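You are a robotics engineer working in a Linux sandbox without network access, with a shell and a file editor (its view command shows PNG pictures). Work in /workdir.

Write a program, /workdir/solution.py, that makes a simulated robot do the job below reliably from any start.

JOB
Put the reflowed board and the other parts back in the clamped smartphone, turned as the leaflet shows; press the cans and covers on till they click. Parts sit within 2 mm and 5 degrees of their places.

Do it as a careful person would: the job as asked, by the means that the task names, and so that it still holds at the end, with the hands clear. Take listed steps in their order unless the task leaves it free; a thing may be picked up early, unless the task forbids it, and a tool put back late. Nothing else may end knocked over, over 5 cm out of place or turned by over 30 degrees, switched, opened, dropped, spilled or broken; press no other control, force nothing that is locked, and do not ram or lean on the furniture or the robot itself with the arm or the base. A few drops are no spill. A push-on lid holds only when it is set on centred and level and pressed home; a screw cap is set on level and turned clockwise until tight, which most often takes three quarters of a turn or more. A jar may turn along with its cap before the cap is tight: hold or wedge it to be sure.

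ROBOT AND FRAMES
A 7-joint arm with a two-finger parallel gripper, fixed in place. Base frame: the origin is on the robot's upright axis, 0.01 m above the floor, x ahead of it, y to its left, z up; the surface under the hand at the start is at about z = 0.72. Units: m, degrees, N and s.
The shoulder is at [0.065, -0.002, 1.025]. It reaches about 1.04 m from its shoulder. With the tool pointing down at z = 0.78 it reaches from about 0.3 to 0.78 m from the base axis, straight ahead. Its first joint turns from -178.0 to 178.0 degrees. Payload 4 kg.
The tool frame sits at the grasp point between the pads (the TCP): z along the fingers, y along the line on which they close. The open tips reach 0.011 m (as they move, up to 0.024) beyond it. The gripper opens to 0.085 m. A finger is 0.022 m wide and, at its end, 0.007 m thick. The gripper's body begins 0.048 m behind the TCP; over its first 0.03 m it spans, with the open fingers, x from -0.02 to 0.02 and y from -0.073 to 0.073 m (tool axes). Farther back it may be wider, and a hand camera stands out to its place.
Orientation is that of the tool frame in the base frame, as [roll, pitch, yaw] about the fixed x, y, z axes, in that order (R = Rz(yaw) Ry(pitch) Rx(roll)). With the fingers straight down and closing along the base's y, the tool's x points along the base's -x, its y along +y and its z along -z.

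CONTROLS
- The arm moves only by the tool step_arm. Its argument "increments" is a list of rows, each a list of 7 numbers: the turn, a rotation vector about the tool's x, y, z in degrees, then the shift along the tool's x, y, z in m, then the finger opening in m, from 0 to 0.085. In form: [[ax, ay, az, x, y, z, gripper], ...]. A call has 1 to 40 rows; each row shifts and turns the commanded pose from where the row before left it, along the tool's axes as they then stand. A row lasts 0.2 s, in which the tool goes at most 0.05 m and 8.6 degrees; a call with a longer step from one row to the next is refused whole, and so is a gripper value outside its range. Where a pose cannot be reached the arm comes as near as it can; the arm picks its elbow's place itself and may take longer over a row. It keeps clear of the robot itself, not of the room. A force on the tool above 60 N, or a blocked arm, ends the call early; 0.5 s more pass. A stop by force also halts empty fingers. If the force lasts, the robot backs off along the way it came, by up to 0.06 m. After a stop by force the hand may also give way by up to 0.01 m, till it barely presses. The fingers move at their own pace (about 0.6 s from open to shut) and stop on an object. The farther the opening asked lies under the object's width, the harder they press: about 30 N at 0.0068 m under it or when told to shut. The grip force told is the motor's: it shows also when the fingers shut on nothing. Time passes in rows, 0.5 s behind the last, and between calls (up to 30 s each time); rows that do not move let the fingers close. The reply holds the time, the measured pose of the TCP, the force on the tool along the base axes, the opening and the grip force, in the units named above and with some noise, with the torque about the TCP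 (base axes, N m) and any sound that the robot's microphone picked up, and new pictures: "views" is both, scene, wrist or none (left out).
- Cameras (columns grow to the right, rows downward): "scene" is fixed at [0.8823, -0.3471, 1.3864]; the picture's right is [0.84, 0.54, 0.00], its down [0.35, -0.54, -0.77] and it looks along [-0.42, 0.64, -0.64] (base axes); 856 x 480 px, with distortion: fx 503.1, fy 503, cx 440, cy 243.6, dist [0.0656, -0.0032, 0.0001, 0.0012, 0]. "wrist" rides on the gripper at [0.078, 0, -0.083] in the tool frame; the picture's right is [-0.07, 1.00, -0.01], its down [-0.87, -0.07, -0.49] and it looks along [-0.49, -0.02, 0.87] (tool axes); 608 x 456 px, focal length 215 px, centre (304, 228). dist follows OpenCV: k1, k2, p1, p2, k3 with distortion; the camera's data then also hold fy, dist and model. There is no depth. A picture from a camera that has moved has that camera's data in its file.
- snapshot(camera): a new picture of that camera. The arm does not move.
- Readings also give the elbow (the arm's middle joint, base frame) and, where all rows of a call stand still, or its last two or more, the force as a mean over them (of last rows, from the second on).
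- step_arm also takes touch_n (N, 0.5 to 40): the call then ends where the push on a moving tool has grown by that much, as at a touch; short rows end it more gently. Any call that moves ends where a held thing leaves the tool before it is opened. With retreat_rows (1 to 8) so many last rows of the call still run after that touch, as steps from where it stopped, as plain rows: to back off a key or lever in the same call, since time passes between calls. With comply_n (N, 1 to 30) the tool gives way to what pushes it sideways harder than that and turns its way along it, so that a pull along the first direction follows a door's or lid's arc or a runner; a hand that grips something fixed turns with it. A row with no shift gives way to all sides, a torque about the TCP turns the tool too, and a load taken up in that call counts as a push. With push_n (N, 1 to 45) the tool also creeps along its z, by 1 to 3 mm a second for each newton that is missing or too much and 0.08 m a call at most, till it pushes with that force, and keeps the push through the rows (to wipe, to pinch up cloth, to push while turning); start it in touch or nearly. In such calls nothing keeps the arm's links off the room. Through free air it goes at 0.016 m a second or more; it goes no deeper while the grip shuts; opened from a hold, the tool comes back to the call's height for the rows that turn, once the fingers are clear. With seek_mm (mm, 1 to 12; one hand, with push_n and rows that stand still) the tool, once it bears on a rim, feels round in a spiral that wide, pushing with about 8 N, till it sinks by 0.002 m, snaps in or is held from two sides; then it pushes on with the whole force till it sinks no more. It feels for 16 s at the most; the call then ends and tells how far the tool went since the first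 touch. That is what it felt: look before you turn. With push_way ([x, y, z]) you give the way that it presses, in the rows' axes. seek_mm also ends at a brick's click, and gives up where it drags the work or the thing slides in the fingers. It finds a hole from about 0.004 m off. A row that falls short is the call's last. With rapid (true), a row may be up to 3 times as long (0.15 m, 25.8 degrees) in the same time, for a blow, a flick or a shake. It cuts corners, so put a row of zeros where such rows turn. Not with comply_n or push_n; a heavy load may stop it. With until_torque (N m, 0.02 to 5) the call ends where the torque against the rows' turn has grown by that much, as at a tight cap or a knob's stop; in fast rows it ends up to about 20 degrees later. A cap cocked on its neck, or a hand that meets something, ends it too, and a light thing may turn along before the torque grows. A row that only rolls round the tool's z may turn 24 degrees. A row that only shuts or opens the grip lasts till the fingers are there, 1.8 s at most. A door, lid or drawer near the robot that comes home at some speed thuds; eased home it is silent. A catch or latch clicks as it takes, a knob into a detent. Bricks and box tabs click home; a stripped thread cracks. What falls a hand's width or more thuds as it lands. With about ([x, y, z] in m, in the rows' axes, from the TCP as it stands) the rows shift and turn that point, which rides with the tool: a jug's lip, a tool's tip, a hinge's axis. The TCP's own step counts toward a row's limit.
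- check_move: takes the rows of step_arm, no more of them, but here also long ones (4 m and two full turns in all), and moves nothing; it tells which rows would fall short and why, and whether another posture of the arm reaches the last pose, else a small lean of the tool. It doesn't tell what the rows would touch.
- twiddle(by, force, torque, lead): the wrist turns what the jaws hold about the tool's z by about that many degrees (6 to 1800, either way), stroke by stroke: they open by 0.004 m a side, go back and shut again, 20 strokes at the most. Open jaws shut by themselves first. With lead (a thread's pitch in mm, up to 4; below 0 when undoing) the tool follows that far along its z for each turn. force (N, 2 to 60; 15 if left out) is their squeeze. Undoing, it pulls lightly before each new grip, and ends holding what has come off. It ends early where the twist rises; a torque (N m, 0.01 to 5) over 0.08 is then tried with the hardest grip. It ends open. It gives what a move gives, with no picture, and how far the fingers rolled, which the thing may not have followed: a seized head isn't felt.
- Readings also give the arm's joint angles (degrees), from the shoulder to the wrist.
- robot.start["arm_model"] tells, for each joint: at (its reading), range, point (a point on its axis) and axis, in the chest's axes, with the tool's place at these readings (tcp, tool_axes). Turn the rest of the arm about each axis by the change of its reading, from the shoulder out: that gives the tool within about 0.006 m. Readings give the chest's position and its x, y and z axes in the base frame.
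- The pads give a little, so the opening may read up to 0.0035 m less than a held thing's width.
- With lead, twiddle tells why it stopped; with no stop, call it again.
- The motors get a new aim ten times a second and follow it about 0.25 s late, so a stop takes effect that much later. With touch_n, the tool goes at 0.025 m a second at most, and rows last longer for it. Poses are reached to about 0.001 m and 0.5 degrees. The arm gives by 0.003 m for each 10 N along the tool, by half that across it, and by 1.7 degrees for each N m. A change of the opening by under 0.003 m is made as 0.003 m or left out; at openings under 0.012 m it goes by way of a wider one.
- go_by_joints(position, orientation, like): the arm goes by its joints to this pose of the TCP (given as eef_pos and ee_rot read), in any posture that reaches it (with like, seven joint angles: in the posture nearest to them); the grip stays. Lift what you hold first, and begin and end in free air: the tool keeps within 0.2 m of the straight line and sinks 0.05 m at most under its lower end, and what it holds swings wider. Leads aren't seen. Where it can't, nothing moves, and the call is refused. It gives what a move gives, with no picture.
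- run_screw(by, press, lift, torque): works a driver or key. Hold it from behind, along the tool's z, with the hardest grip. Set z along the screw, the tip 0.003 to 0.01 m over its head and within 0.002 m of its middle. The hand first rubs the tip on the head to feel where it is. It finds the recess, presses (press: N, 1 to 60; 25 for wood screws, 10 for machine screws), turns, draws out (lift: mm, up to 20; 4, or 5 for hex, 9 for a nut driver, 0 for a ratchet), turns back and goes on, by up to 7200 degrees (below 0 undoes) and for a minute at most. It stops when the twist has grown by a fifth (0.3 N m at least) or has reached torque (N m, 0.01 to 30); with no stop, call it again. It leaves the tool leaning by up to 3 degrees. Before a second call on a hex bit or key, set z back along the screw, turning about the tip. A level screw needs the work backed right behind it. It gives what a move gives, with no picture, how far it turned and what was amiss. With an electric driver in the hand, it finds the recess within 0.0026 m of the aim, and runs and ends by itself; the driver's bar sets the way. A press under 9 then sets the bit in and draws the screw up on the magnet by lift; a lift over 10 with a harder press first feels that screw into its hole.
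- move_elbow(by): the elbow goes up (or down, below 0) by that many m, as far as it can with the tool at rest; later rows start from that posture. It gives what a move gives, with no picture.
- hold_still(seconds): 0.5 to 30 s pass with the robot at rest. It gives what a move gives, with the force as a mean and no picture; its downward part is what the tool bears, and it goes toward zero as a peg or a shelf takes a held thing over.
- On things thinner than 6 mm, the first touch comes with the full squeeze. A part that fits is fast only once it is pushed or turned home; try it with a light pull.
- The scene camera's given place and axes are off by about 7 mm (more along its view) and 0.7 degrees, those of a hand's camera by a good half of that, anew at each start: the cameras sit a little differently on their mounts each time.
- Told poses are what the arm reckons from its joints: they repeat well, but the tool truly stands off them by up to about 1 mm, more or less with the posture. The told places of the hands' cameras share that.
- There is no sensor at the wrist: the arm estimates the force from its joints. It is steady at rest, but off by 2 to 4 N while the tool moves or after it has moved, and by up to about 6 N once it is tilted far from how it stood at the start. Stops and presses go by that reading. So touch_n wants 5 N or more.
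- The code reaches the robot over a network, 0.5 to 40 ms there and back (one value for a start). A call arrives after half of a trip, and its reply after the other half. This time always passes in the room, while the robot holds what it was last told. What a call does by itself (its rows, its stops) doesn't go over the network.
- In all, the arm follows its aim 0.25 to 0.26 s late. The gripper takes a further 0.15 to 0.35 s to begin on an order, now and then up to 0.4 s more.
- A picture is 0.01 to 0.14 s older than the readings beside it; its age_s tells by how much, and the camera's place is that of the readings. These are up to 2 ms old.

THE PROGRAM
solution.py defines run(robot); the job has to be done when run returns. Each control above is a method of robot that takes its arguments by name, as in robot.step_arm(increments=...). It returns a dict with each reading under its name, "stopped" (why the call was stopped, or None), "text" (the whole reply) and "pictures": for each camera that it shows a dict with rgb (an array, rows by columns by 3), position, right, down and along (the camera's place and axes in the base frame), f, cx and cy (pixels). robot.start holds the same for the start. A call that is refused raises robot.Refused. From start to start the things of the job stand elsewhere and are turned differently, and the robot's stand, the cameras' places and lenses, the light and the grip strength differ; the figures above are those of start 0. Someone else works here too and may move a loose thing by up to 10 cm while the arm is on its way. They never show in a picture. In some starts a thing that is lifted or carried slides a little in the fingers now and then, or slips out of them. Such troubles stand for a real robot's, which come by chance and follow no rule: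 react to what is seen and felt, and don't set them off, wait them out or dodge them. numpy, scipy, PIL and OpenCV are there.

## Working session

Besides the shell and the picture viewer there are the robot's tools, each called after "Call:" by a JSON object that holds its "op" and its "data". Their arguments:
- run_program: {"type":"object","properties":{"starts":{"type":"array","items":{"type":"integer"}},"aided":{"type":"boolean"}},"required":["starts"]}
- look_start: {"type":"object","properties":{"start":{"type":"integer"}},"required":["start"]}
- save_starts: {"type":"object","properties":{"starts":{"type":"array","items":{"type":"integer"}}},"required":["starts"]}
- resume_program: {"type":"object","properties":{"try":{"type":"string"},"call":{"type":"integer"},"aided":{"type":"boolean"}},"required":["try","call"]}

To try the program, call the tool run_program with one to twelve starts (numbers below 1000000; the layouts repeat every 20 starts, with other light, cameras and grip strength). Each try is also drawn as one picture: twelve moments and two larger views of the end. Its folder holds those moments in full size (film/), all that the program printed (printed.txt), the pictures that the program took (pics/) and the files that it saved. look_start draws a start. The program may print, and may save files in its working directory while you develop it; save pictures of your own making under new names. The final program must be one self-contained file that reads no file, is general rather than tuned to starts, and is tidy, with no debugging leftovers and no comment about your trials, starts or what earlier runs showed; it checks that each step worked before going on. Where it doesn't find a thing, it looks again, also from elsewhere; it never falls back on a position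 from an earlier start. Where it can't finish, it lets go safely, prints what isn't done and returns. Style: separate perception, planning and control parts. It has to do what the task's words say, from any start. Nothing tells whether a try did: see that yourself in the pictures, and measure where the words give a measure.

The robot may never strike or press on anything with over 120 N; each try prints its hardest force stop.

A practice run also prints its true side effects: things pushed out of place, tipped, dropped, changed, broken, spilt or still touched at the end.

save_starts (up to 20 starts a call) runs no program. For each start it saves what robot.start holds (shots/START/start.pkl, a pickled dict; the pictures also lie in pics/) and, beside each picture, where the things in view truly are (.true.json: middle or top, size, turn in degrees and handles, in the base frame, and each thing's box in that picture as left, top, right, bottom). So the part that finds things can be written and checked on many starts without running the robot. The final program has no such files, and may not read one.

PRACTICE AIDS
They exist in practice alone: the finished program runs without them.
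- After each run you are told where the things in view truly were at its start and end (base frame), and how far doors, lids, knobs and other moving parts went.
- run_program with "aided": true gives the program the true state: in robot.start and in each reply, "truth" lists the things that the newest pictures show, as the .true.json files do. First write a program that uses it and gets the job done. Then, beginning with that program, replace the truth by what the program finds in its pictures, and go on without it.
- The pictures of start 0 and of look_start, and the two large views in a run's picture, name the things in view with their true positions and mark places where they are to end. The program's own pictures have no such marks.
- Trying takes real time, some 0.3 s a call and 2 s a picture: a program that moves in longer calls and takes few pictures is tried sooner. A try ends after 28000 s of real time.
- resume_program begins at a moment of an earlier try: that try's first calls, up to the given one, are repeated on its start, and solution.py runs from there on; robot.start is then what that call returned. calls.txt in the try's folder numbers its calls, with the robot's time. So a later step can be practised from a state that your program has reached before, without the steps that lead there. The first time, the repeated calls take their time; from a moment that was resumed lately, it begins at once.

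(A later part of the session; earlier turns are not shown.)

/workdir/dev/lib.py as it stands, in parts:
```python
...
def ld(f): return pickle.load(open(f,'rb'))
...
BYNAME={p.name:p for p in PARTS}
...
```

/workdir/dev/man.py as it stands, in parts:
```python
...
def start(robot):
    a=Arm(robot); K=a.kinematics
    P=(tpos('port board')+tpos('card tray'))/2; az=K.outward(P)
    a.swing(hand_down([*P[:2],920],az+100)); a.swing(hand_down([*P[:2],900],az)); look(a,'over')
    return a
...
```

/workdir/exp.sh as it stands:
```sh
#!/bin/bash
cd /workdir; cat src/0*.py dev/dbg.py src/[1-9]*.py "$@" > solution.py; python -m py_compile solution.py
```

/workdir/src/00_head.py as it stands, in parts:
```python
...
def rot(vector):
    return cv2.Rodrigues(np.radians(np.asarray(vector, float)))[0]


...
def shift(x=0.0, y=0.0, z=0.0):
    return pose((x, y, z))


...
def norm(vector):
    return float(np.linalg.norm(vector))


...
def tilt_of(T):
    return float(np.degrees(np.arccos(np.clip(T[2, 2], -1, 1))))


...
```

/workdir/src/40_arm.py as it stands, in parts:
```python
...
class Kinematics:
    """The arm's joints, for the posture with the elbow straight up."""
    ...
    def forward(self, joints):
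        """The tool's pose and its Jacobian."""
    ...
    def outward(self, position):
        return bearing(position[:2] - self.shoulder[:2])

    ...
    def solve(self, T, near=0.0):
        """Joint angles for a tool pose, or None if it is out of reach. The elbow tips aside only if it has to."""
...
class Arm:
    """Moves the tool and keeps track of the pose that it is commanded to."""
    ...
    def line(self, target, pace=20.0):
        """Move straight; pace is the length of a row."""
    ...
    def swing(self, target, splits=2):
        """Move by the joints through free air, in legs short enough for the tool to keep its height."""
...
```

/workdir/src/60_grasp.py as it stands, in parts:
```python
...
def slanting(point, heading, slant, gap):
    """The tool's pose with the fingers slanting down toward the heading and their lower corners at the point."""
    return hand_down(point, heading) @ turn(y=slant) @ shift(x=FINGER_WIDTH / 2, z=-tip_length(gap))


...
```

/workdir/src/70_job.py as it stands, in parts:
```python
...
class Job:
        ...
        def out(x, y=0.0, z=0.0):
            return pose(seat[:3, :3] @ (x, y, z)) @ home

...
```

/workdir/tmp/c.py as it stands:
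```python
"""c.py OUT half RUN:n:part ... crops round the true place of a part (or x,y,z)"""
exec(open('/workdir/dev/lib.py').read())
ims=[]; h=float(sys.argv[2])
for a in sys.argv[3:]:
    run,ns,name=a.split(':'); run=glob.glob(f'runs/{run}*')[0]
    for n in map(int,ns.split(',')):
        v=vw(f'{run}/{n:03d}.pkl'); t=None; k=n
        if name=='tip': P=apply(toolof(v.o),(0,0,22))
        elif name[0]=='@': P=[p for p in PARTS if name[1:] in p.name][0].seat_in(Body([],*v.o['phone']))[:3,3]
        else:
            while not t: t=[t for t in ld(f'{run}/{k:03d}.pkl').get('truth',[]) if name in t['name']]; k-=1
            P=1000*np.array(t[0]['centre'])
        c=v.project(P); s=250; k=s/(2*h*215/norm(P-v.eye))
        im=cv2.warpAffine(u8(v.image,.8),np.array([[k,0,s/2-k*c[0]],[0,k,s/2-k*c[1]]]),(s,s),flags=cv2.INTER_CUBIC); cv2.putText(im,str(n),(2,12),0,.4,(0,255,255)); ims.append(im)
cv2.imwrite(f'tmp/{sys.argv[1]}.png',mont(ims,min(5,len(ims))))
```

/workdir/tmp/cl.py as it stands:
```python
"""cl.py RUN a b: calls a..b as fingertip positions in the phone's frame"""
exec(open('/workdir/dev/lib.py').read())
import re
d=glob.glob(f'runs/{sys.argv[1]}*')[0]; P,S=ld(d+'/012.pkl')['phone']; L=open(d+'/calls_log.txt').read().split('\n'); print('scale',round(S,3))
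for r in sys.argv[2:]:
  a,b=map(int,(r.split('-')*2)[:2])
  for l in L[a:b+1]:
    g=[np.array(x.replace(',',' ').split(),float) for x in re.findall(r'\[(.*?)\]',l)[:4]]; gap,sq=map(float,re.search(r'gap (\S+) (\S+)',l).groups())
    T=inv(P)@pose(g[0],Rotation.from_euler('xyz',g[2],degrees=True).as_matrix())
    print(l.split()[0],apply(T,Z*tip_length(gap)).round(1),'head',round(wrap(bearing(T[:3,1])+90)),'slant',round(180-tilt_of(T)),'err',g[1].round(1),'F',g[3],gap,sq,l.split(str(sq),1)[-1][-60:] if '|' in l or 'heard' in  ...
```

Call:
{"op": "run_program", "data": {"starts": [56,62,68,69], "aided": true}}

```text
start 56: the program ran to its end; ended at 3812 s after 2561 calls; force stops 0; side effects: none; picture: runs/030_start56/film.png
truly, at the start (base frame, m): reflowed main board middle [0.47, 0.444, 0.749], turned -63.0 degrees; main camera middle [0.426, 0.401, 0.75], turned 151.0 degrees; wide camera middle [0.397, 0.446, 0.75], turned 129.0 degrees; earpiece middle [0.298, 0.494, 0.749], turned -47.0 degrees; audio jack middle [0.355, 0.415, 0.749], turned -172.0 degrees; loudspeaker middle [0.381, 0.372, 0.749], turned -64.0 degrees; port board middle [0.329, 0.342, 0.749], turned 151.0 degrees; phone battery middle [0.729, 0.281, 0.749], turned 148.0 degrees; card tray middle [0.61, 0.145, 0.748], turned 147.0 degrees; large shield can middle [0.435, 0.498, 0.747], turned 131.0 degrees; small shield can middle [0.399, 0.549, 0.747], turned -153.0 degrees; board cover middle [0.665, 0.204, 0.746], turned -33.0 degrees; lower cover middle [0.276, 0.412, 0.746], turned -49.0 degrees; back cover middle [0.827, 0.093, 0.741], turned -14.0 degrees; blue parts board middle [0.357, 0.444, 0.74], turned -55.0 degrees
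truly, at the end (base frame, m): reflowed main board middle [0.584, 0.342, 0.763], turned -43.0 degrees; main camera middle [0.576, 0.378, 0.764], turned 48.0 degrees; wide camera middle [0.566, 0.368, 0.764], turned 47.0 degrees; macro camera middle [0.557, 0.358, 0.763], turned 48.0 degrees; selfie camera middle [0.595, 0.365, 0.763], turned 136.0 degrees; earpiece middle [0.607, 0.354, 0.763], turned -44.0 degrees; audio jack middle [0.391, 0.382, 0.741], turned 110.0 degrees; loudspeaker middle [0.459, 0.408, 0.741], turned -176.0 degrees; port board middle [0.422, 0.402, 0.749], turned -45.0 degrees; phone battery middle [0.543, 0.31, 0.763], turned -43.0 degrees; card tray middle [0.592, 0.332, 0.759], turned -43.0 degrees; large shield can middle [0.589, 0.339, 0.764], turned 137.0 degrees; small shield can middle [0.521, 0.363, 0.742], turned 123.0 degrees; board cover middle [0.656, 0.285, 0.74], turned -153.0 degrees; lower cover middle [0.51, 0.281, 0.764], turned -43.0 degrees; back cover middle [0.827, 0.093, 0.741], turned -14.0 degrees
Not done: the small shield can is not fitted, because the fingers did not get hold of it.
Not done: the port board is not fitted, because the robot refused a move (it found no way there; nothing moved).
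Not done: the audio jack is not fitted, because the fingers did not get hold of it.
Not done: the loudspeaker is not fitted, because something is in the way of the fingers.
Not done: the board cover is not fitted, because it is nowhere to be seen.
Not done: the back cover is not fitted, because the small shield can is missing under it.

start 62: the program ran to its end; ended at 1670 s after 1226 calls; force stops 0; side effects: ph left hangs over the edge; picture: runs/030_start62/film.png
truly, at the start (base frame, m): reflowed main board middle [0.468, 0.378, 0.752], turned -25.0 degrees; main camera middle [0.437, 0.313, 0.753], turned 131.0 degrees; wide camera middle [0.401, 0.349, 0.753], turned -32.0 degrees; macro camera middle [0.364, 0.383, 0.753], turned -63.0 degrees; selfie camera middle [0.322, 0.417, 0.752], turned 108.0 degrees; earpiece middle [0.286, 0.371, 0.752], turned -31.0 degrees; coin motor middle [0.325, 0.338, 0.752], turned -39.0 degrees; audio jack middle [0.365, 0.305, 0.752], turned 47.0 degrees; loudspeaker middle [0.41, 0.269, 0.752], turned -60.0 degrees; port board middle [0.355, 0.222, 0.752], turned 137.0 degrees; phone battery middle [0.741, 0.09, 0.752], turned 118.0 degrees; card tray middle [0.58, -0.003, 0.751], turned -73.0 degrees; large shield can middle [0.421, 0.413, 0.75], turned -33.0 degrees; small shield can middle [0.371, 0.454, 0.75], turned 54.0 degrees; board cover middle [0.656, 0.043, 0.749], turned 117.0 degrees; lower cover middle [0.287, 0.283, 0.749], turned 142.0 degrees
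truly, at the end (base frame, m): reflowed main board middle [0.6, 0.214, 0.766], turned -51.0 degrees; main camera middle [0.596, 0.252, 0.768], turned 39.0 degrees; wide camera middle [0.585, 0.243, 0.767], turned -51.0 degrees; coin motor middle [0.263, 0.309, 0.752], turned -50.0 degrees; audio jack middle [0.296, 0.27, 0.752], turned 36.0 degrees; loudspeaker middle [0.326, 0.217, 0.749], turned -36.0 degrees; port board middle [0.408, 0.32, 0.752], turned 55.0 degrees; phone battery middle [0.741, 0.09, 0.752], turned 118.0 degrees; card tray middle [0.58, -0.003, 0.751], turned -73.0 degrees; large shield can middle [0.605, 0.209, 0.768], turned -51.0 degrees; small shield can middle [0.597, 0.229, 0.768], turned -50.0 degrees; board cover middle [0.656, 0.043, 0.749], turned 117.0 degrees; lower cover middle [0.216, 0.262, 0.749], turned 132.0 degrees; back cover middle [0.617, -0.122, 0.745], turned 10.0 degrees; blue parts board middle [0.295, 0.302, 0.743], turned -50.0 degrees; leaflet middle [0.696, 0.472, 0.861], turned -52.0 degrees
Stopped, because the arm was stopped (stopped in row 2: the arm was blocked (forearm on something outside); the commanded pose is now the measured one).
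Not done: the port board is not fitted, because the fingers did not get hold of it.
Not done: the audio jack is not fitted, because the work ended early.
Not done: the coin motor is not fitted, because the work ended early.
Not done: the loudspeaker is not fitted, because the work ended early.
Not done: the phone battery is not fitted, because the work ended early.
Not done: the lower cover is not fitted, because the work ended early.
Not done: the board cover is not fitted, because the work ended early.
Not done: the card tray is not fitted, because the work ended early.
Not done: the back cover is not fitted, because the work ended early.

start 68: the program ran to its end; ended at 3495 s after 2962 calls; force stops 0; side effects: none; picture: runs/030_start68/film.png
truly, at the start (base frame, m): reflowed main board middle [0.608, 0.009, 0.747], turned 76.0 degrees; main camera middle [0.554, -0.006, 0.749], turned -84.0 degrees; wide camera middle [0.496, 0.087, 0.748], turned -76.0 degrees; loudspeaker middle [0.502, -0.008, 0.748], turned -72.0 degrees; port board middle [0.439, -0.009, 0.747], turned 119.0 degrees; phone battery middle [0.554, -0.327, 0.748], turned 62.0 degrees; card tray middle [0.379, -0.299, 0.746], turned 69.0 degrees; large shield can middle [0.607, 0.07, 0.745], turned 95.0 degrees; small shield can middle [0.603, 0.13, 0.745], turned 1.0 degrees; board cover middle [0.459, -0.317, 0.745], turned -107.0 degrees; lower cover middle [0.431, 0.078, 0.745], turned 102.0 degrees; back cover middle [0.371, -0.418, 0.741], turned 1.0 degrees; blue parts board middle [0.515, 0.064, 0.739], turned -86.0 degrees
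truly, at the end (base frame, m): main camera middle [0.66, -0.12, 0.739], turned -166.0 degrees; wide camera middle [0.556, -0.128, 0.762], turned -176.0 degrees; macro camera middle [0.543, -0.129, 0.762], turned -86.0 degrees; selfie camera middle [0.575, -0.148, 0.761], turned -86.0 degrees; earpiece middle [0.576, -0.165, 0.761], turned -86.0 degrees; loudspeaker middle [0.46, -0.178, 0.761], turned -87.0 degrees; phone battery middle [0.497, -0.153, 0.765], turned -88.0 degrees; card tray middle [0.55, -0.17, 0.757], turned -86.0 degrees; board cover middle [0.552, -0.158, 0.763], turned -86.0 degrees; lower cover middle [0.458, -0.152, 0.763], turned 94.0 degrees; back cover middle [0.371, -0.418, 0.741], turned 1.0 degrees; blue parts board middle [0.474, -0.37, 0.739], turned -95.0 degrees; leaflet middle [0.78, -0.069, 0.857], turned -88.0 degrees; blue parts board middle [0.515, 0.062, 0.739], turned -87.0 degrees
Not done: the main camera is not fitted, because a pose is out of reach.
Not done: the port board is not fitted, because the robot refused a move (it found no way there; nothing moved).
Not done: the phone battery is not fitted, because it does not settle on its seat.
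Not done: the back cover is not fitted, because the main camera is missing under it.

start 69: the program ran to its end; ended at 3867 s after 2745 calls; force stops 0; side effects: none; picture: runs/030_start69/film.png
truly, at the start (base frame, m): reflowed main board middle [0.66, 0.307, 0.747], turned 113.0 degrees; main camera middle [0.603, 0.278, 0.749], turned 73.0 degrees; wide camera middle [0.583, 0.376, 0.749], turned 113.0 degrees; macro camera middle [0.596, 0.328, 0.748], turned 86.0 degrees; earpiece middle [0.519, 0.419, 0.748], turned -71.0 degrees; audio jack middle [0.54, 0.317, 0.748], turned 7.0 degrees; loudspeaker middle [0.551, 0.267, 0.748], turned 93.0 degrees; port board middle [0.482, 0.259, 0.748], turned -74.0 degrees; phone battery middle [0.731, -0.039, 0.748], turned 106.0 degrees; card tray middle [0.538, -0.048, 0.747], turned -85.0 degrees; large shield can middle [0.652, 0.366, 0.745], turned 106.0 degrees; small shield can middle [0.639, 0.429, 0.745], turned 1.0 degrees; board cover middle [0.622, -0.05, 0.745], turned 72.0 degrees; lower cover middle [0.464, 0.353, 0.745], turned -75.0 degrees; back cover middle [0.685, -0.219, 0.741], turned 102.0 degrees; blue parts board middle [0.555, 0.346, 0.739], turned -79.0 degrees
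truly, at the end (base frame, m): main camera middle [0.712, 0.166, 0.764], turned 97.0 degrees; wide camera middle [0.697, 0.165, 0.763], turned 96.0 degrees; macro camera middle [0.684, 0.163, 0.763], turned 98.0 degrees; selfie camera middle [0.719, 0.144, 0.762], turned -173.0 degrees; earpiece middle [0.721, 0.126, 0.762], turned -84.0 degrees; audio jack middle [0.59, 0.157, 0.763], turned -84.0 degrees; loudspeaker middle [0.596, 0.107, 0.763], turned -84.0 degrees; port board middle [0.465, 0.16, 0.734], turned -58.0 degrees; phone battery middle [0.639, 0.135, 0.763], turned -84.0 degrees; card tray middle [0.693, 0.119, 0.759], turned -84.0 degrees; small shield can middle [0.599, 0.067, 0.733], turned 28.0 degrees; board cover middle [0.695, 0.132, 0.764], turned 96.0 degrees; lower cover middle [0.594, 0.135, 0.764], turned -84.0 degrees; back cover middle [0.685, -0.219, 0.741], turned 102.0 degrees; blue parts board middle [0.647, -0.104, 0.739], turned -85.0 degrees; leaflet middle [0.933, 0.146, 0.862], turned -85.0 degrees
Not done: the small shield can is not fitted, because the fingers did not get hold of it.
Not done: the port board is not fitted, because the robot refused a move (it found no way there; nothing moved).
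Not done: the loudspeaker is not fitted, because it is nowhere to be seen.
Not done: the back cover is not fitted, because the small shield can is missing under it.
```

```bash
cd /workdir && export OMP_NUM_THREADS=1 && python dev/st.py 030 | cut -c1-760
```

```text
56 REFLOWED MAIN BOARD #21 @-98,41,-28 t13 q0.9 see14 pinch41>55(t0,d2.2) tch1.7 !way|#23 q0.9 see13 pinch53>40(t0,d2.2) tch-0.4|#25 @-145,33,-15 t0 q0.9 see1 grasp(d6.0)
56 SMALL SHIELD CAN #35 @-17,48,0 t1 q0.7 see1 drag2|#37 @-38,44,-20 t0 q0.7 see3 pinch68>68(t0,d1.4) tch0.4 gap-2.8 !nohold|#39 q0.6 see3 drag0|#41 @-49,24,-20 t0 q0.9 see8 pinch63>55(t0,d1.8) tch-0.9 !the robot refused a mo|#43 q0.9 see8 pinch68>68(t0,d1.8) tch3.2 !way|#45 q0.8 see0 shove1.5,19|#59 @-52,9,-24 t25 31x q0.6 see171 err90 pinch56>27(t85,d1.8) tch-0.9 gap-2.8 !nohold|#111 6x q0.6 see166 err112 pinch61>36(t76,d1.6) gap-2.2 !nohold|#123 q0.4 see178 err114 pinch68>15(t97,d1.8) tch-1.0 gap-2.8 !nohold|#127 31x q0.6 see171 err90 pinch68>27(t85,d1.8) gap-2.1 !nohold|#207 @-53,10,-24 t24 30x q0.7 see24 pinch68>27(t85,d1.8) gap-2.8 !nohold
56 WIDE CAMERA #258 @-196,-16,-15 t0 q0.8 see3 grasp(d5.7) !slip|#262 @-197,-15,-15 t0 q0.8 see0 grasp(d5.7)
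56 MAIN CAMERA #278 @-67,38,-28 t0 q0.8 see6 grasp(d5.1)
56 PORT BOARD #302 @-185,-110,-23 t180 q0.7 see178 shove0.2,25|#304 @-165,-120,-23 t180 q0.7 see178 shove0.1,25|#306 @-144,-132,-23 t180 q0.7 see179 pinch68>37(t75,d1.2) !the robot refused a mo|#308 @-144,-130,-23 t180 q0.7 see179 pinch68>37(t75,d1.2) !the robot refused a mo|#310 @-144,-129,-23 t180 q0.7 see179 shove0.8,24|#312 @-144,-149,-23 t180 q0.7 see175 pinch68>27(t85,d1.2) !slip|#314 @-139,-149,-30 t146 q0.4 see172 drag3|#320 @-138,-149,-30 t150 12x q0.5 see167 pinch57>27(t85,d1.2) tch1.9|#340 @-142,37,-15 t0 q0.6 see3 pinch68>68(t0,d1.2) tch0.0 !the robot refused a mo|#342 @-142,38,-15 t0 q0.5 see5 pinch68>68(t0,d1.2) tch-0.4 !the robot refused a mo|#344 @-141,38,-15 t0 q0.5 see5 shove-2.8,25
56 AUDIO JACK #351 @-146,-18,-23 t180 q0.7 see177 drag-0|#353 @-146,-16,-23 t180 q0.6 see174 drag-0|#361 @-154,-21,-23 t90 4x q0.6 see176 err75 pinch0>68(t112,d4.1) gap1.6 !the robot refused a mo|#363 q0.6 see174 err75 pinch40>9(t131,d4.1) gap1.3 tch6.2|#365 q0.5 see179 err57 drag10|#367 @-149,-26,-23 t90 q0.8 see179 err58 drag-0|#369 @-142,-40,-23 t90 q0.6 see178 err59 pinch0>68(t112,d4.1) tch8.1 !way|#371 q0.7 see177 err58 pinch40>9(t131,d4.1) tch7.3 !way|#373 q0.7 see176 err58 shove0.2,25|#375 @-146,-62,-23 t90 q0.6 see179 err60 pinch0>68(t112,d4.1) gap-3.3 !nohold|#377 q0.5 see179 err60 pinch68>32(t80,d4.1) gap-2.6 !nohold
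56 LOUDSPEAKER #396 @-128,-3,-23 t0 q1.0 see2 pinch55>55(t0,d2.5) tch5.9 !way|#398 q1.0 see3 drag3|#400 @-127,-2,-23 t0 q0.8 see2 drag3|#402 q0.9 see3 drag3|#404 @-128,-1,-23 t0 q0.9 see3 drag3|#408 @-127,-2,-23 t0 q1.0 see1 drag3|#410 @-126,-1,-23 t0 q0.8 see3 drag3|#412 q0.9 see3 drag-1|#416 @-128,0,-23 t0 q0.9 see4 drag3|#418 @-127,-1,-23 t0 q0.8 see4 drag4|#420 @-128,0,-23 t0 q0.8 see6 drag3
56 LOWER COVER #433 @-277,-158,-18 t10 q1.0 see6 grasp(d3.5)
56 BOARD COVER #445 @98,45,-28 t171 25x !it is nowhere to be se
56 CARD TRAY #498 @93,-54,-29 t1 q0.9 see1 shove1.2,25|#500 @91,-74,-29 t1 q1.0 see0 pinch68>68(t0,d1.1) tch-0.4 gap1.3 tch2.6|#502 @160,-87,-16 t0 q1.0 see4 grasp(d7.3)
62 SMALL SHIELD CAN #27 @-231,58,-23 t0 q1.1 see1 pinch55>55(t0,d1.9) tch-0.6|#29 @-313,14,-16 t0 q1.0 see1 grasp(d7.9)
62 MAIN CAMERA #61 @-70,42,-28 t0 q0.9 see3 grasp(d5.3) tch-1.0
62 SELFIE CAMERA #77 @-233,-17,-23 t180 4x q0.6 see176 pinch0>68(t112,d3.4) tch-1.3 !the robot refused a mo|#79 q0.6 see177 pinch0>68(t112,d3.4) tch-1.4|#81 @-202,42,-15 t180 q0.6 see179 pinch0>68(t112,d3.4) tch-1.1 !the robot refused a mo|#83 @-203,42,-15 t180 q0.7 see178 pinch0>68(t112,d3.4) tch-1.1|#85 @-197,40,-15 t90 q0.6 see93 pinch0>68(t22,d7.2) tch-0.3|#87 @-196,40,-15 t0 q0.7 see12 grasp(d3.2) tch-0.3
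62 EARPIECE #97 @-301,-101,-15 t0 q1.0 see2 grasp(d4.8)
62 PORT BOARD #109 @-123,-94,-23 t180 q0.7 see178 shove0.1,24|#111 @-125,-115,-23 t180 q0.7 see178 shove-0.1,26|#113 @-127,-138,-23 t180 q0.7 see180 pinch68>37(t75,d1.2)|#115 @-195,41,-15 t0 q0.6 see8 shove-3.0,24|#117 @-193,17,-15 t0 q0.6 see3 pinch68>68(t0,d1.2) tch3.5 !way|#119 q0.6 see8 shove-3.1,25|#121 @-191,-6,-15 t0 q0.7 see5 pinch68>68(t0,d1.2) gap9.9 !nohold|#123 q0.6 see9 shove-2.2,8|#125 @-190,-15,-15 t0 q0.8 see2 pinch68>68(t0,d1.2) gap9.1 !nohold|#127 q0.7 see4 pinch68>68(t0,d1.2) gap9.6 !nohold|#129 @-190,-14,-15 t0 q0.6 see6 shove-1.9,24
62 AUDIO JACK #172 @-221,-155,-15 t0 q0.4 see178 err62 pinch55>32(t93,d4.2) tch9.7 !way
68 MACRO CAMERA #49 @-193,59,-23 t0 q0.7 see1 pinch0>0(t0,d4.2) tch-0.5|#51 @-160,108,-16 t0 q0.7 see0 grasp(d4.0) tch-0.3
68 MAIN CAMERA #75 @-23,152,-28 t90 8x q0.6 see164 err217 pinch57>27(t85,d5.1) tch0.2 gap-3.3 !nohold|#77 q0.4 see174 err223 drag-3|#85 4x q0.6 see166 err217 pinch43>27(t98,d4.9) tch-1.0 gap-2.1 !nohold|#93 4x q0.6 see163 err217 shove0.7,25|#97 q0.5 see175 err224 shove-2.9,25|#99 3x q0.5 see90 err239 !a pose is out of reach|#106 3x q0.4 see91 err239 !a pose is out of reach|#115 3x q0.5 see90 err146 !a pose is out of reach|#124 3x q0.6 see167 err217 shove1.0,25|#126 q0.6 see88 err239 pinch0>27(t63,d4.8) tch0.9 gap-2.1 !nohold|#134 5x q0.5 see86 err164 !a pose is out of reach
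68 SELFIE CAMERA #142 @-195,74,-23 t0 q0.7 see5 grasp(d3.0) tch-0.1
68 PORT BOARD #158 @-3,-43,-2 t8 q0.8 see8 pinch60>68(t0,d1.2) tch-1.3 !the robot refused a mo|#160 @-2,-42,-2 t7 q0.8 see2 pinch68>68(t0,d1.2) tch-0.3 !the robot refused a mo|#162 @-3,-42,-2 t7 q0.7 see0 shove0.4,25|#164 @-2,-23,-2 t0 q0.9 see4 pinch68>68(t0,d1.1) tch-0.5 !the robot refused a mo|#166 @-1,-21,-2 t0 q0.8 see7 pinch62>68(t0,d1.2) tch-0.6 gap-2.2 !nohold|#168 @0,-20,-2 t0 q0.8 see5 shove0.4,24|#170 @-11,-22,-2 t0 q0.8 see4 pinch68>68(t0,d1.2) tch-0.3 !the robot refused a mo|#172 @-9,-21,-2 t0 q0.8 see3 shove0.9,25|#174 @9,-24,-2 t0 q0.7 see2 pinch68>68(t0,d1.2) tch-0.4 !the robot refused a mo|#176 @10,-23,-2 t0 q0.8 see2 pinch68>68(t0,d1.2) tch-0.3 !the robot refused a mo|#178 @9,-23,-2 t0 q0.8 see3 shove0.9,26
68 LOUDSPEAKER #195 @-93,-14,-28 t0 q1.1 see7 grasp(d3.9) tch-0.1
68 PHONE BATTERY #205 @182,28,-16 t0 q0.9 see1 grasp(d5.4) drag1 drag-0 drag-1 drag-1 !it does not settle on|#218 @1,-11,-1 t3 q1.0 see3 drag-0 drag-0 drag0 drag1 !it does not settle on|#228 @0,-13,-2 t5 q1.0 see4 drag-0 drag-0 drag0 drag-0 !it does not settle on|#238 @0,-13,-2 t4 q1.0 see4 drag0 drag0 drag-0 drag0 !it does not settle on|#248 q1.0 see3 drag-1 drag-0 drag0 drag0 !it does not settle on|#258 @-1,-13,-2 t4 q1.0 see3 drag-1 drag-0 drag-0 drag-0 !it does not settle on|#268 @0,-13,-2 t4 q1.0 see3 drag-1 drag-1 drag-0 drag-0 !it does not settle on|#278 q1.0 see3 drag0 drag-0 drag-1 drag-0 !it does not settle on|#288 q1.0 see3 drag-1 drag-1 drag0 drag-0 !it does not settle on|#298 q1.0 see4 drag-1 drag-0 drag-0 drag-0 !it does not settle on|#
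68 LOWER COVER #321 @? q0.8 see178 err15 pinch55>37(t88,d2.9) tch-0.2|#323 @-191,108,-15 t180 q0.7 see167 pinch53>37(t103,d2.9) gap-1.4 !nohold|#325 @-190,108,-23 t166 q0.6 see174 pinch63>37(t75,d2.9) tch-1.4|#327 @-158,109,-15 t0 q1.0 see0 pinch40>40(t0,d2.9) tch-1.0|#329 @-243,-69,-18 t0 q1.0 see1 grasp(d6.9) tch3.6
69 REFLOWED MAIN BOARD #21 @3,40,0 t0 q0.8 see1 pinch68>68(t0,d1.3) tch-0.9 tch4.9|#23 @-162,23,-15 t0 q0.8 see1 grasp(d6.1)
69 SMALL SHIELD CAN #33 @? q0.7 see179 err35 pinch55>29(t96,d1.9) tch-0.1 !the robot refused a mo|#37 @-86,51,-29 t180 q0.6 see177 pinch55>29(t96,d1.9) tch-0.3 !the robot refused a mo|#41 @-71,55,-29 t180 q0.6 see179 pinch55>37(t88,d1.9) tch-0.1|#43 @-176,18,-16 t178 q0.8 see176 pinch68>29(t83,d1.9) tch2.3 gap-1.9 !nohold|#45 @-176,17,-16 t178 q0.8 see175 pinch55>37(t88,d1.9) tch-0.8|#47 @-146,27,-15 t180 q0.9 see175 pinch68>29(t83,d1.9) tch-0.4 !the robot refused a mo|#49 @-146,28,-15 t180 q0.8 see176 pinch55>37(t88,d1.9) tch-0.6|#51 @-176,17,-15 t180 q0.8 see176 pinch55>37(t88,d1.9) tch-0.9|#65 @-155,25,-15 t90 7x q0.6 see178 err101 pinch68>37(t75,d1.9) gap-2.8 !nohold|#91 28x q0.4 see174 err238 drag-2|#137 23x q0.5 see178 err217 shove-3.5,2
69 LARGE SHIELD CAN #172 @-222,20,-16 t0 q1.1 see1 grasp(d7.9)
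69 MAIN CAMERA #196 @-23,58,-2 t0 q0.8 see2
69 SELFIE CAMERA #213 @-79,102,-28 t0 6x q0.7 see2 grasp(d3.2) tch1.2
69 EARPIECE #223 @-264,-83,-24 t0 q1.0 see1 grasp(d3.6)
69 PORT BOARD #235 @-114,-106,-24 t0 3x q0.6 see2 shove0.7,25|#239 @-98,-103,-29 t19 q0.7 see19 pinch50>68(t0,d1.2) tch-1.2 !the robot refused a mo|#241 q0.7 see18 shove0.6,25|#243 @-91,-101,-29 t0 q0.7 see0 drag0|#245 @-85,-121,-29 t0 q0.8 see6 shove1.2,25|#247 @-80,-134,-29 t0 q0.8 see1 shove1.4,24|#249 @-78,-145,-29 t0 q0.8 see1 shove0.8,25|#251 @-70,-166,-29 t0 q0.8 see1 shove1.2,26|#253 @-65,-148,-29 t0 q0.8 see2 shove1.4,25|#255 @-60,-165,-29 t0 q0.8 see0 shove1.2,25|#257 @-40,-176,-29 t0 q0.8 see1 pinch68>68(t0,d1.2) tch0.1 !the robot refused a mo
69 LOUDSPEAKER #276 @? q0.7 see170 err30 pinch10>68(t112,d4.5) tch-1.1 !the robot refused a mo|#278 q0.7 see168 pinch37>37(t118,d4.5) tch-1.0 !the robot refused a mo|#280 q0.7 see171 shove0.4,25|#282 q0.7 see170 err4 pinch10>68(t112,d4.5) tch-1.6 !the robot refused a mo|#284 @-79,-50,-29 t180 q0.6 see175 pinch55>37(t88,d4.5) tch-0.3|#286 @-167,21,-15 t90 25x q0.3 see178 err7 pinch68>37(t75,d4.5) gap-2.7 !nohold|#338 @-159,24,-15 t0 26x q0.4 see10 grasp(d4.3) gap1.3 !it is not to be seen o|#393 @21,-56,-2 t0 q0.9 see8 grasp(d2.9) tch-0.5 gap1.9 !it has turned over|#408 @21,-57,-2 t0 25x q0.3 see175 err123 pinch68>37(t75,d4.5) gap-2.5 !nohold|#464 26x q0.3 see4 err168 pinch68>37(t75,d4.5) tch1.9 gap-2.1 !nohold|#502 25x !it is nowhere to be se
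69 LOWER COVER #561 @-142,-105,-24 t0 q0.8 see1 pinch25>25(t0,d3.1) tch-0.9|#563 @-225,-160,-18 t0 q0.8 see2 grasp(d7.1)
```

```bash
cd /workdir && export OMP_NUM_THREADS=1
cat > dev/exp14.py <<'E'


def run(robot):
    arm = Arm(robot); K = arm.kinematics; rng = np.random.default_rng(0); n = 0; out = []
    while n < 70:
        p = rot(Z * rng.uniform(5, 25)) @ (rng.uniform(380, 700), 0, 860); s = rng.choice([0, 55, 68, 68, -40]); tw = rng.uniform(-140, 140)
        T = slanting(p, K.outward(p) + tw, s, 20); J = K.solve(T, arm.joints)
        if J is None: continue
        n += 1; J0 = arm.joints
        try: arm.swing(T, 0); r = 'ok'
        except Trouble as e: r = str(e)
        out.append((J0, J, s, tw, r, arm.joints, T))
        pickle.dump(out, open('swings.pk', 'wb'))
E
./exp.sh dev/exp14.py; grep -n "forearm" runs/030_start62/calls_log.txt | cut -c1-20; n=$(grep -m1 "forearm" runs/030_start62/calls_log.txt | cut -d' ' -f1); python tmp/cl.py 030_start62 $((n-2))-$((n+1)); python tmp/c.py r4a 28 030_start56:355,357:audio 030_start56:398:loud 030_start56:47:small 030_start68:75:main\ cam 030_start69:393,397,399,401:@loud 030_start69:53:small
```

```text
1212:1211 1651.7 [31
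1213:1212 1652.5 [31
1214:1213 1653.2 [32
1215:1214 1654.5 [32
1216:1215 1656.2 [32
scale 1.032
1209 [-163.3 -168.4   -2.9] head 14 slant 55 err [-0.1 -0.4 -0.2] F [-2.2  3.1 -0.2] 19.2 0.0 
1210 [-164.1 -168.1   -5.5] head 14 slant 55 err [-0.3  0.4 -0.1] F [-1.3  2.5 -0.3] 19.2 0.0 
1211 [-162.8 -167.6   -6.8] head 13 slant 55 err [ 0.9 -0.3  1.1] F [-0.7  2.6  0.4] 19.2 0.0 
1212 [-159.5 -165.8   -7.3] head 13 slant 54 err [ 4.5 -1.7  3.3] F [-0.8  3.6 -0.4] 19.2 0.1 p to 43 N | hardest press of base, trunk or arm so far: 43 N
```

Call:
{"op": "run_program", "data": {"starts": [9], "aided": true}}

```text
start 9: the program ran to its end; ended at 503 s after 70 calls; force stops 0; side effects: none; picture: runs/031_start9/film.png
truly, at the start (base frame, m): reflowed main board middle [0.66, 0.307, 0.747], turned 113.0 degrees; main camera middle [0.603, 0.278, 0.749], turned 73.0 degrees; wide camera middle [0.583, 0.376, 0.749], turned 113.0 degrees; audio jack middle [0.54, 0.317, 0.748], turned 7.0 degrees; loudspeaker middle [0.551, 0.267, 0.748], turned 93.0 degrees; port board middle [0.482, 0.259, 0.748], turned -74.0 degrees; phone battery middle [0.731, -0.039, 0.748], turned 106.0 degrees; card tray middle [0.538, -0.048, 0.747], turned -85.0 degrees; large shield can middle [0.652, 0.366, 0.745], turned 106.0 degrees; small shield can middle [0.639, 0.429, 0.745], turned 1.0 degrees; board cover middle [0.622, -0.05, 0.745], turned 72.0 degrees; lower cover middle [0.464, 0.353, 0.745], turned -75.0 degrees; back cover middle [0.685, -0.219, 0.741], turned 102.0 degrees; blue parts board middle [0.555, 0.346, 0.739], turned -79.0 degrees
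truly, at the end (base frame, m): reflowed main board middle [0.66, 0.307, 0.747], turned 113.0 degrees; main camera middle [0.603, 0.278, 0.749], turned 73.0 degrees; wide camera middle [0.583, 0.376, 0.749], turned 113.0 degrees; macro camera middle [0.596, 0.328, 0.748], turned 86.0 degrees; selfie camera middle [0.573, 0.43, 0.748], turned 93.0 degrees; coin motor middle [0.529, 0.368, 0.748], turned 92.0 degrees; audio jack middle [0.54, 0.317, 0.748], turned 7.0 degrees; loudspeaker middle [0.551, 0.267, 0.748], turned 93.0 degrees; port board middle [0.482, 0.259, 0.748], turned -74.0 degrees; phone battery middle [0.731, -0.039, 0.748], turned 106.0 degrees; card tray middle [0.538, -0.048, 0.747], turned -85.0 degrees; large shield can middle [0.652, 0.366, 0.745], turned 106.0 degrees; small shield can middle [0.639, 0.429, 0.745], turned 1.0 degrees; board cover middle [0.622, -0.05, 0.745], turned 72.0 degrees; lower cover middle [0.464, 0.353, 0.745], turned -75.0 degrees; back cover middle [0.685, -0.219, 0.741], turned 102.0 degrees
```

View /workdir/tmp/r4a.png

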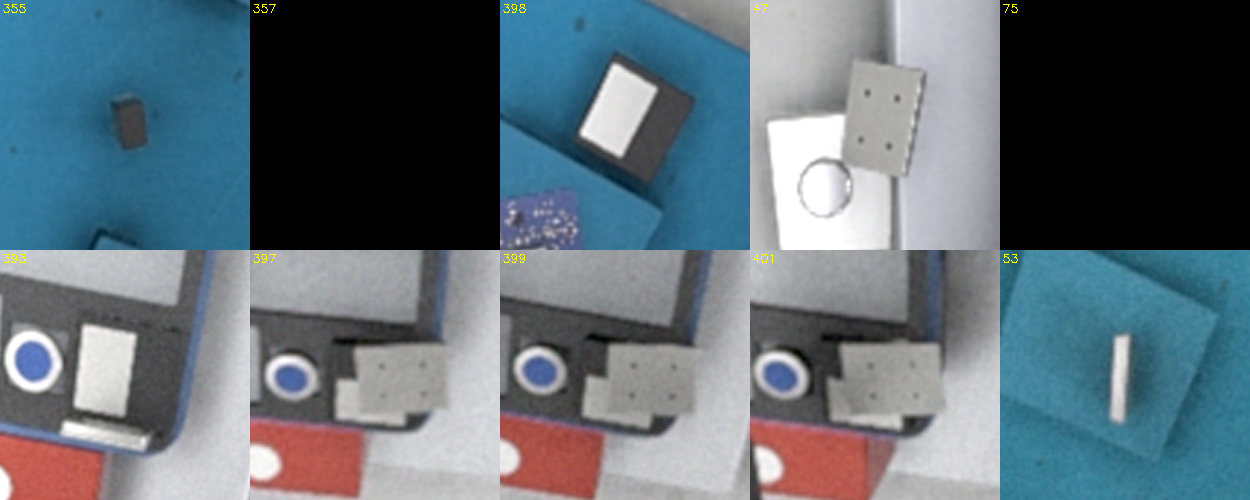

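```bash
cd /workdir && export OMP_NUM_THREADS=1 && cat > tmp/sw.py <<'E'
exec(open('/workdir/dev/lib.py').read())
D=ld(glob.glob('runs/'+sys.argv[1]+'*/swings.pk')[0]); print(len(D))
for J0,J,s,tw,r,J1,T in D:
    if r!='ok' or abs(J1-J).max()>8: print(s,round(tw),J0.round().astype(int),J.round().astype(int),r[26:50],J1.round().astype(int) if r=='ok' else '')
ok=np.array([J for J0,J,s,tw,r,J1,T in D if r=='ok']); print(ok.min(0),ok.max(0),np.array([abs(J-J0) for J0,J,s,tw,r,J1,T in D if r=='ok']).max(0))
E
python tmp/sw.py 031; grep -B1 "TROUBLE the robot refused" runs/030_start*/log.txt | grep -c gripped; grep -c "TROUBLE the robot refused" runs/030_start*/log.txt; cat runs/030_start*/log.txt | grep -E " pinch |refused| release" | cut -d' ' -f2- | awk '/^pinch/{p=$2" "$3" > "$5" "$6} /refused/{if(p)print "R",p; p=""} /^release/{if(p)print "ok",p; p=""}' | sed 's/\.[0-9]*//g' | sort | tr '\n' ';'
```

```text
70
-40 -94 [  38   60    3   81   29  101 -158] [  1  48   0  81 -40  72 -51] it found no way there; n 
[ -30.54   15.95  -25.     23.43 -109.72  -82.53 -170.98] [ 64.04  82.86  25.   140.74 113.62 111.6  160.9 ] [ 78.67  44.03  28.7  104.22 171.79 189.19 315.36]
17
runs/030_start56/log.txt:7
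runs/030_start62/log.txt:2
runs/030_start68/log.txt:6
runs/030_start69/log.txt:8
R 0 -21 > 68 -53;R 0 151 > 68 -43;R 0 18 > 68 53;R 10 6 > 68 29;R 37 5 > 37 88;R 40 56 > 40 63;R 49 -94 > 68 71;R 55 -39 > 29 -89;R 55 -39 > 29 -89;R 60 62 > 68 97;R 63 -84 > 55 -23;R 68 -0 > 29 87;R 68 -54 > 68 75;R 68 -55 > 68 75;R 68 -81 > 68 71;R 68 54 > 68 97;R 68 62 > 68 -117;R 68 64 > 37 61;R 68 65 > 37 61;R 68 65 > 68 97;R 68 65 > 68 97;R 68 66 > 68 97;R 9 -0 > 68 29;ok 0 -4 > 0 2;ok 0 107 > 68 68;ok 0 67 > 68 53;ok 1e-06 -153 > 27 -100;ok 25 -19 > 25 -29;ok 40 151 > 9 61;ok 40 57 > 40 83;ok 4e-06 56 > 68 53;ok 52 78 > 40 78;ok 55 -114 > 55 -73;ok 55 -133 > 37 -85;ok 55 -49 > 37 -89;ok 55 -78 > 32 -51;ok 55 -90 > 37 -89;ok 55 -91 > 37 -89;ok 55 69 > 55 86;ok 55 87 > 37 87;ok 55 88 > 37 87;ok 56 -95 > 27 -56;ok 62 91 > 37 62;ok 68 -0 > 37 87;ok 68 -26 > 32 -56;ok 68 -81 > 27 -56;ok 68 -9 > 37 -89;ok 68 -93 > 37 -65;ok 68 19 > 68 -56;ok 68 74 > 68 75;ok 68 79 > 37 87;
```

```bash
cd /workdir && export OMP_NUM_THREADS=1 && grep -m2 " held" runs/030_start69/log.txt | cut -c1-40; grep -A6 "===== wide" runs/030_start69/log.txt | cut -c1-50; cat > dev/exp14.py <<'E'


def run(robot):
    arm = Arm(robot); K = arm.kinematics; rng = np.random.default_rng(0); n = 0; out = []; arm.opening -= 2.5
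    arm.line(shift(z=50) @ arm.aim); s = tw = 0
    while n < 90:
        p = rot(Z * rng.uniform(5, 25)) @ (rng.uniform(420, 680), 0, 830); s1 = rng.choice([0, 55, 68, 68, -40]); tw1 = rng.uniform(-140, 140) if n % 2 else tw + rng.uniform(-20, 20)
        T = slanting(p, K.outward(p) + tw1, s1, 20); J = K.solve(T, arm.joints)
        if J is None: continue
        n += 1; J0 = arm.joints; T0 = arm.tool
        try: arm.swing(T, 0); r = 'ok'; s, tw = s1, tw1
        except Trouble as e: r = str(e)
        out.append((J0, J, s1, tw1, r, arm.joints, T, T0, arm.squeeze))
        pickle.dump(out, open('swings.pk', 'wb'))
E
./exp.sh dev/exp14.py
```

```text
134/26 held 0.731 461 [0.1 -0.21 -0.58] 
255/37   ! heard: thud stopped: the held
826/179 ===== wide camera 138.21
828/180 recognise wide camera [0.53 0.97 111 0.83 
828/180 grasp [0 0 23.18] 90 lean 0 depth 5.924 co
832/182 measure 0.881 219 [0.2 0.3 0.6 0.3 0.1 0] 
842/182 gripped [0.16 -0.44 0.38 -0 0.1 0.02] -0.3
846/183 held 0.564 55 [-0.01 -0.14 -0.49] [-0.06 0
846/183   phone 0.747 438 [0.27 -0.17 0 -0 0 0.05]
```

Call:
{"op": "resume_program", "data": {"try": "030_start69", "call": 134}}

```text
start 69: the program ran to its end; ended at 634 s after 92 calls; force stops 0; side effects: none; picture: runs/032_start69/film.png
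truly, at the start (base frame, m): reflowed main board middle [0.66, 0.307, 0.747], turned 113.0 degrees; main camera middle [0.603, 0.278, 0.749], turned 73.0 degrees; wide camera middle [0.583, 0.376, 0.749], turned 113.0 degrees; macro camera middle [0.596, 0.328, 0.748], turned 86.0 degrees; earpiece middle [0.519, 0.419, 0.748], turned -71.0 degrees; audio jack middle [0.54, 0.317, 0.748], turned 7.0 degrees; loudspeaker middle [0.551, 0.267, 0.748], turned 93.0 degrees; port board middle [0.482, 0.259, 0.748], turned -74.0 degrees; phone battery middle [0.731, -0.039, 0.748], turned 106.0 degrees; card tray middle [0.538, -0.048, 0.747], turned -85.0 degrees; large shield can middle [0.652, 0.366, 0.745], turned 106.0 degrees; small shield can middle [0.639, 0.429, 0.745], turned 1.0 degrees; board cover middle [0.622, -0.05, 0.745], turned 72.0 degrees; lower cover middle [0.464, 0.353, 0.745], turned -75.0 degrees; back cover middle [0.685, -0.219, 0.741], turned 102.0 degrees; blue parts board middle [0.555, 0.346, 0.739], turned -79.0 degrees
truly, at the end (base frame, m): reflowed main board middle [0.62, 0.199, 0.739], turned -6.0 degrees; main camera middle [0.603, 0.281, 0.749], turned 73.0 degrees; wide camera middle [0.581, 0.379, 0.749], turned 114.0 degrees; macro camera middle [0.594, 0.331, 0.748], turned 87.0 degrees; earpiece middle [0.517, 0.421, 0.748], turned -70.0 degrees; coin motor middle [0.527, 0.37, 0.748], turned 93.0 degrees; audio jack middle [0.538, 0.319, 0.748], turned 8.0 degrees; loudspeaker middle [0.55, 0.269, 0.748], turned 94.0 degrees; port board middle [0.481, 0.26, 0.748], turned -73.0 degrees; phone battery middle [0.731, -0.039, 0.748], turned 106.0 degrees; card tray middle [0.538, -0.048, 0.747], turned -85.0 degrees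; large shield can middle [0.65, 0.369, 0.745], turned 107.0 degrees; small shield can middle [0.637, 0.432, 0.745], turned 2.0 degrees; board cover middle [0.622, -0.05, 0.745], turned 72.0 degrees; lower cover middle [0.462, 0.355, 0.745], turned -74.0 degrees; back cover middle [0.685, -0.219, 0.741], turned 102.0 degrees
```

```bash
cd /workdir && export OMP_NUM_THREADS=1 && cat > tmp/sw.py <<'E'
exec(open('/workdir/dev/lib.py').read())
D=ld(glob.glob('runs/'+sys.argv[1]+'*/swings.pk')[0]); K=Kinematics(ld('shots/9/start.pkl')); print(len(D),'held',sum(d[-1]>4 for d in D))
R=collections.defaultdict(list)
for J0,J,s,tw,r,J1,T,T0,sq in D:
    if sq<4: continue
    P=[K.forward(J0+u*(J-J0))[0] for u in np.linspace(0,1,21)]; t=[180-tilt_of(p) for p in P]; up=[np.degrees(np.arccos(np.clip(p[2,:3]@P[0][2,:3],-1,1))) for p in P]
    R[r[:10]].append(f'{t[0]:.0f}>{t[-1]:.0f} sink{min(P[0][2,3],P[-1][2,3])-min(p[2,3] for p in P):.0f} tip{max(up)-up[-1]:.0f} dj{abs(J-J0).max():.0f}')
for k,v in R.items(): print(k,'; '.join(sorted(v)[::1 if k!='ok' else 1+len(v)//30]))
E
python tmp/sw.py 032; grep -n "left the\|thud" runs/032*/calls_log.txt | cut -c1-20
```

```text
90 held 69
ok 0>0 sink0 tip0 dj10; 0>0 sink0 tip0 dj17; 0>0 sink0 tip0 dj89; 0>40 sink12 tip0 dj70; 0>40 sink7 tip0 dj126; 0>68 sink36 tip0 dj68; 0>68 sink43 tip0 dj142; 0>68 sink95 tip0 dj129; 40>0 sink10 tip0 dj33; 40>0 sink9 tip0 dj66; 40>40 sink0 tip0 dj20; 40>40 sink25 tip21 dj123; 40>40 sink8 tip2 dj37; 40>55 sink29 tip0 dj107; 40>68 sink48 tip0 dj112; 40>68 sink84 tip0 dj96; 55>40 sink54 tip0 dj95; 55>55 sink0 tip0 dj9; 55>68 sink0 tip0 dj24; 68>0 sink38 tip0 dj67; 68>0 sink43 tip0 dj59; 68>40 sink167 tip0 dj179; 68>40 sink68 tip0 dj95; 68>68 sink0 tip1 dj15; 68>68 sink1 tip0 dj21; 68>68 sink10 tip0 dj42
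the robot  0>68 sink42 tip0 dj277; 0>68 sink43 tip0 dj240; 40>0 sink10 tip5 dj148; 40>68 sink107 tip0 dj128; 40>68 sink148 tip0 dj157; 40>68 sink164 tip0 dj181; 40>68 sink168 tip0 dj181; 40>68 sink188 tip0 dj174; 68>0 sink20 tip11 dj129; 68>0 sink29 tip26 dj280; 68>0 sink90 tip0 dj141; 68>40 sink0 tip2 dj200; 68>40 sink150 tip0 dj159; 68>40 sink44 tip0 dj121; 68>40 sink69 tip0 dj168; 68>68 sink178 tip47 dj157; 68>68 sink55 tip28 dj156
55:54 523.1 [636.2 1
```

```bash
cd /workdir && export OMP_NUM_THREADS=1
cat > tmp/mv.py <<'E'
exec(open('/workdir/dev/lib.py').read())
for d in sorted(glob.glob('runs/'+sys.argv[1]+'*')):
    last={}; out=[]
    if not os.path.exists(d+'/001.pkl'): continue
    for f in sorted(glob.glob(d+'/[0-9]*.pkl')):
        o=ld(f)
        for t in o.get('truth') or []:
            n=t['name']; c=1000*np.array(t['centre']) if 'centre' in t else None
            if c is None or 'parts board' in n: continue
            if n in last and last[n] is not None and norm(c-last[n])>12:
                if abs(c[2]-last[n][2])<4 or n not in BYNAME: out.append(f'{n}#{f[-7:-4]} {(c-last[n]).round()}')
                last[n]=None
            elif n not in last: last[n]=c
    print(d[5:],*out[:3])
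E
python tmp/mv.py '02[36789]' | cut -c1-200
```

```text
023_start20
023_start22 display box#122 [  0.   0. -37.]
026_start43
026_start45
027_start26
027_start53 display box#129 [  0.   0. -41.]
028_start20
028_start26
028_start39
028_start45
028_start55 reflowed main board#020 [ 13. -13.  -1.]
028_start56
029_start56 phone battery#142 [-30.  18.  -2.]
029_start61 display box#014 [  0.   0. -38.]
029_start64
029_start67 phone battery#350 [-8. 37. -3.]
```

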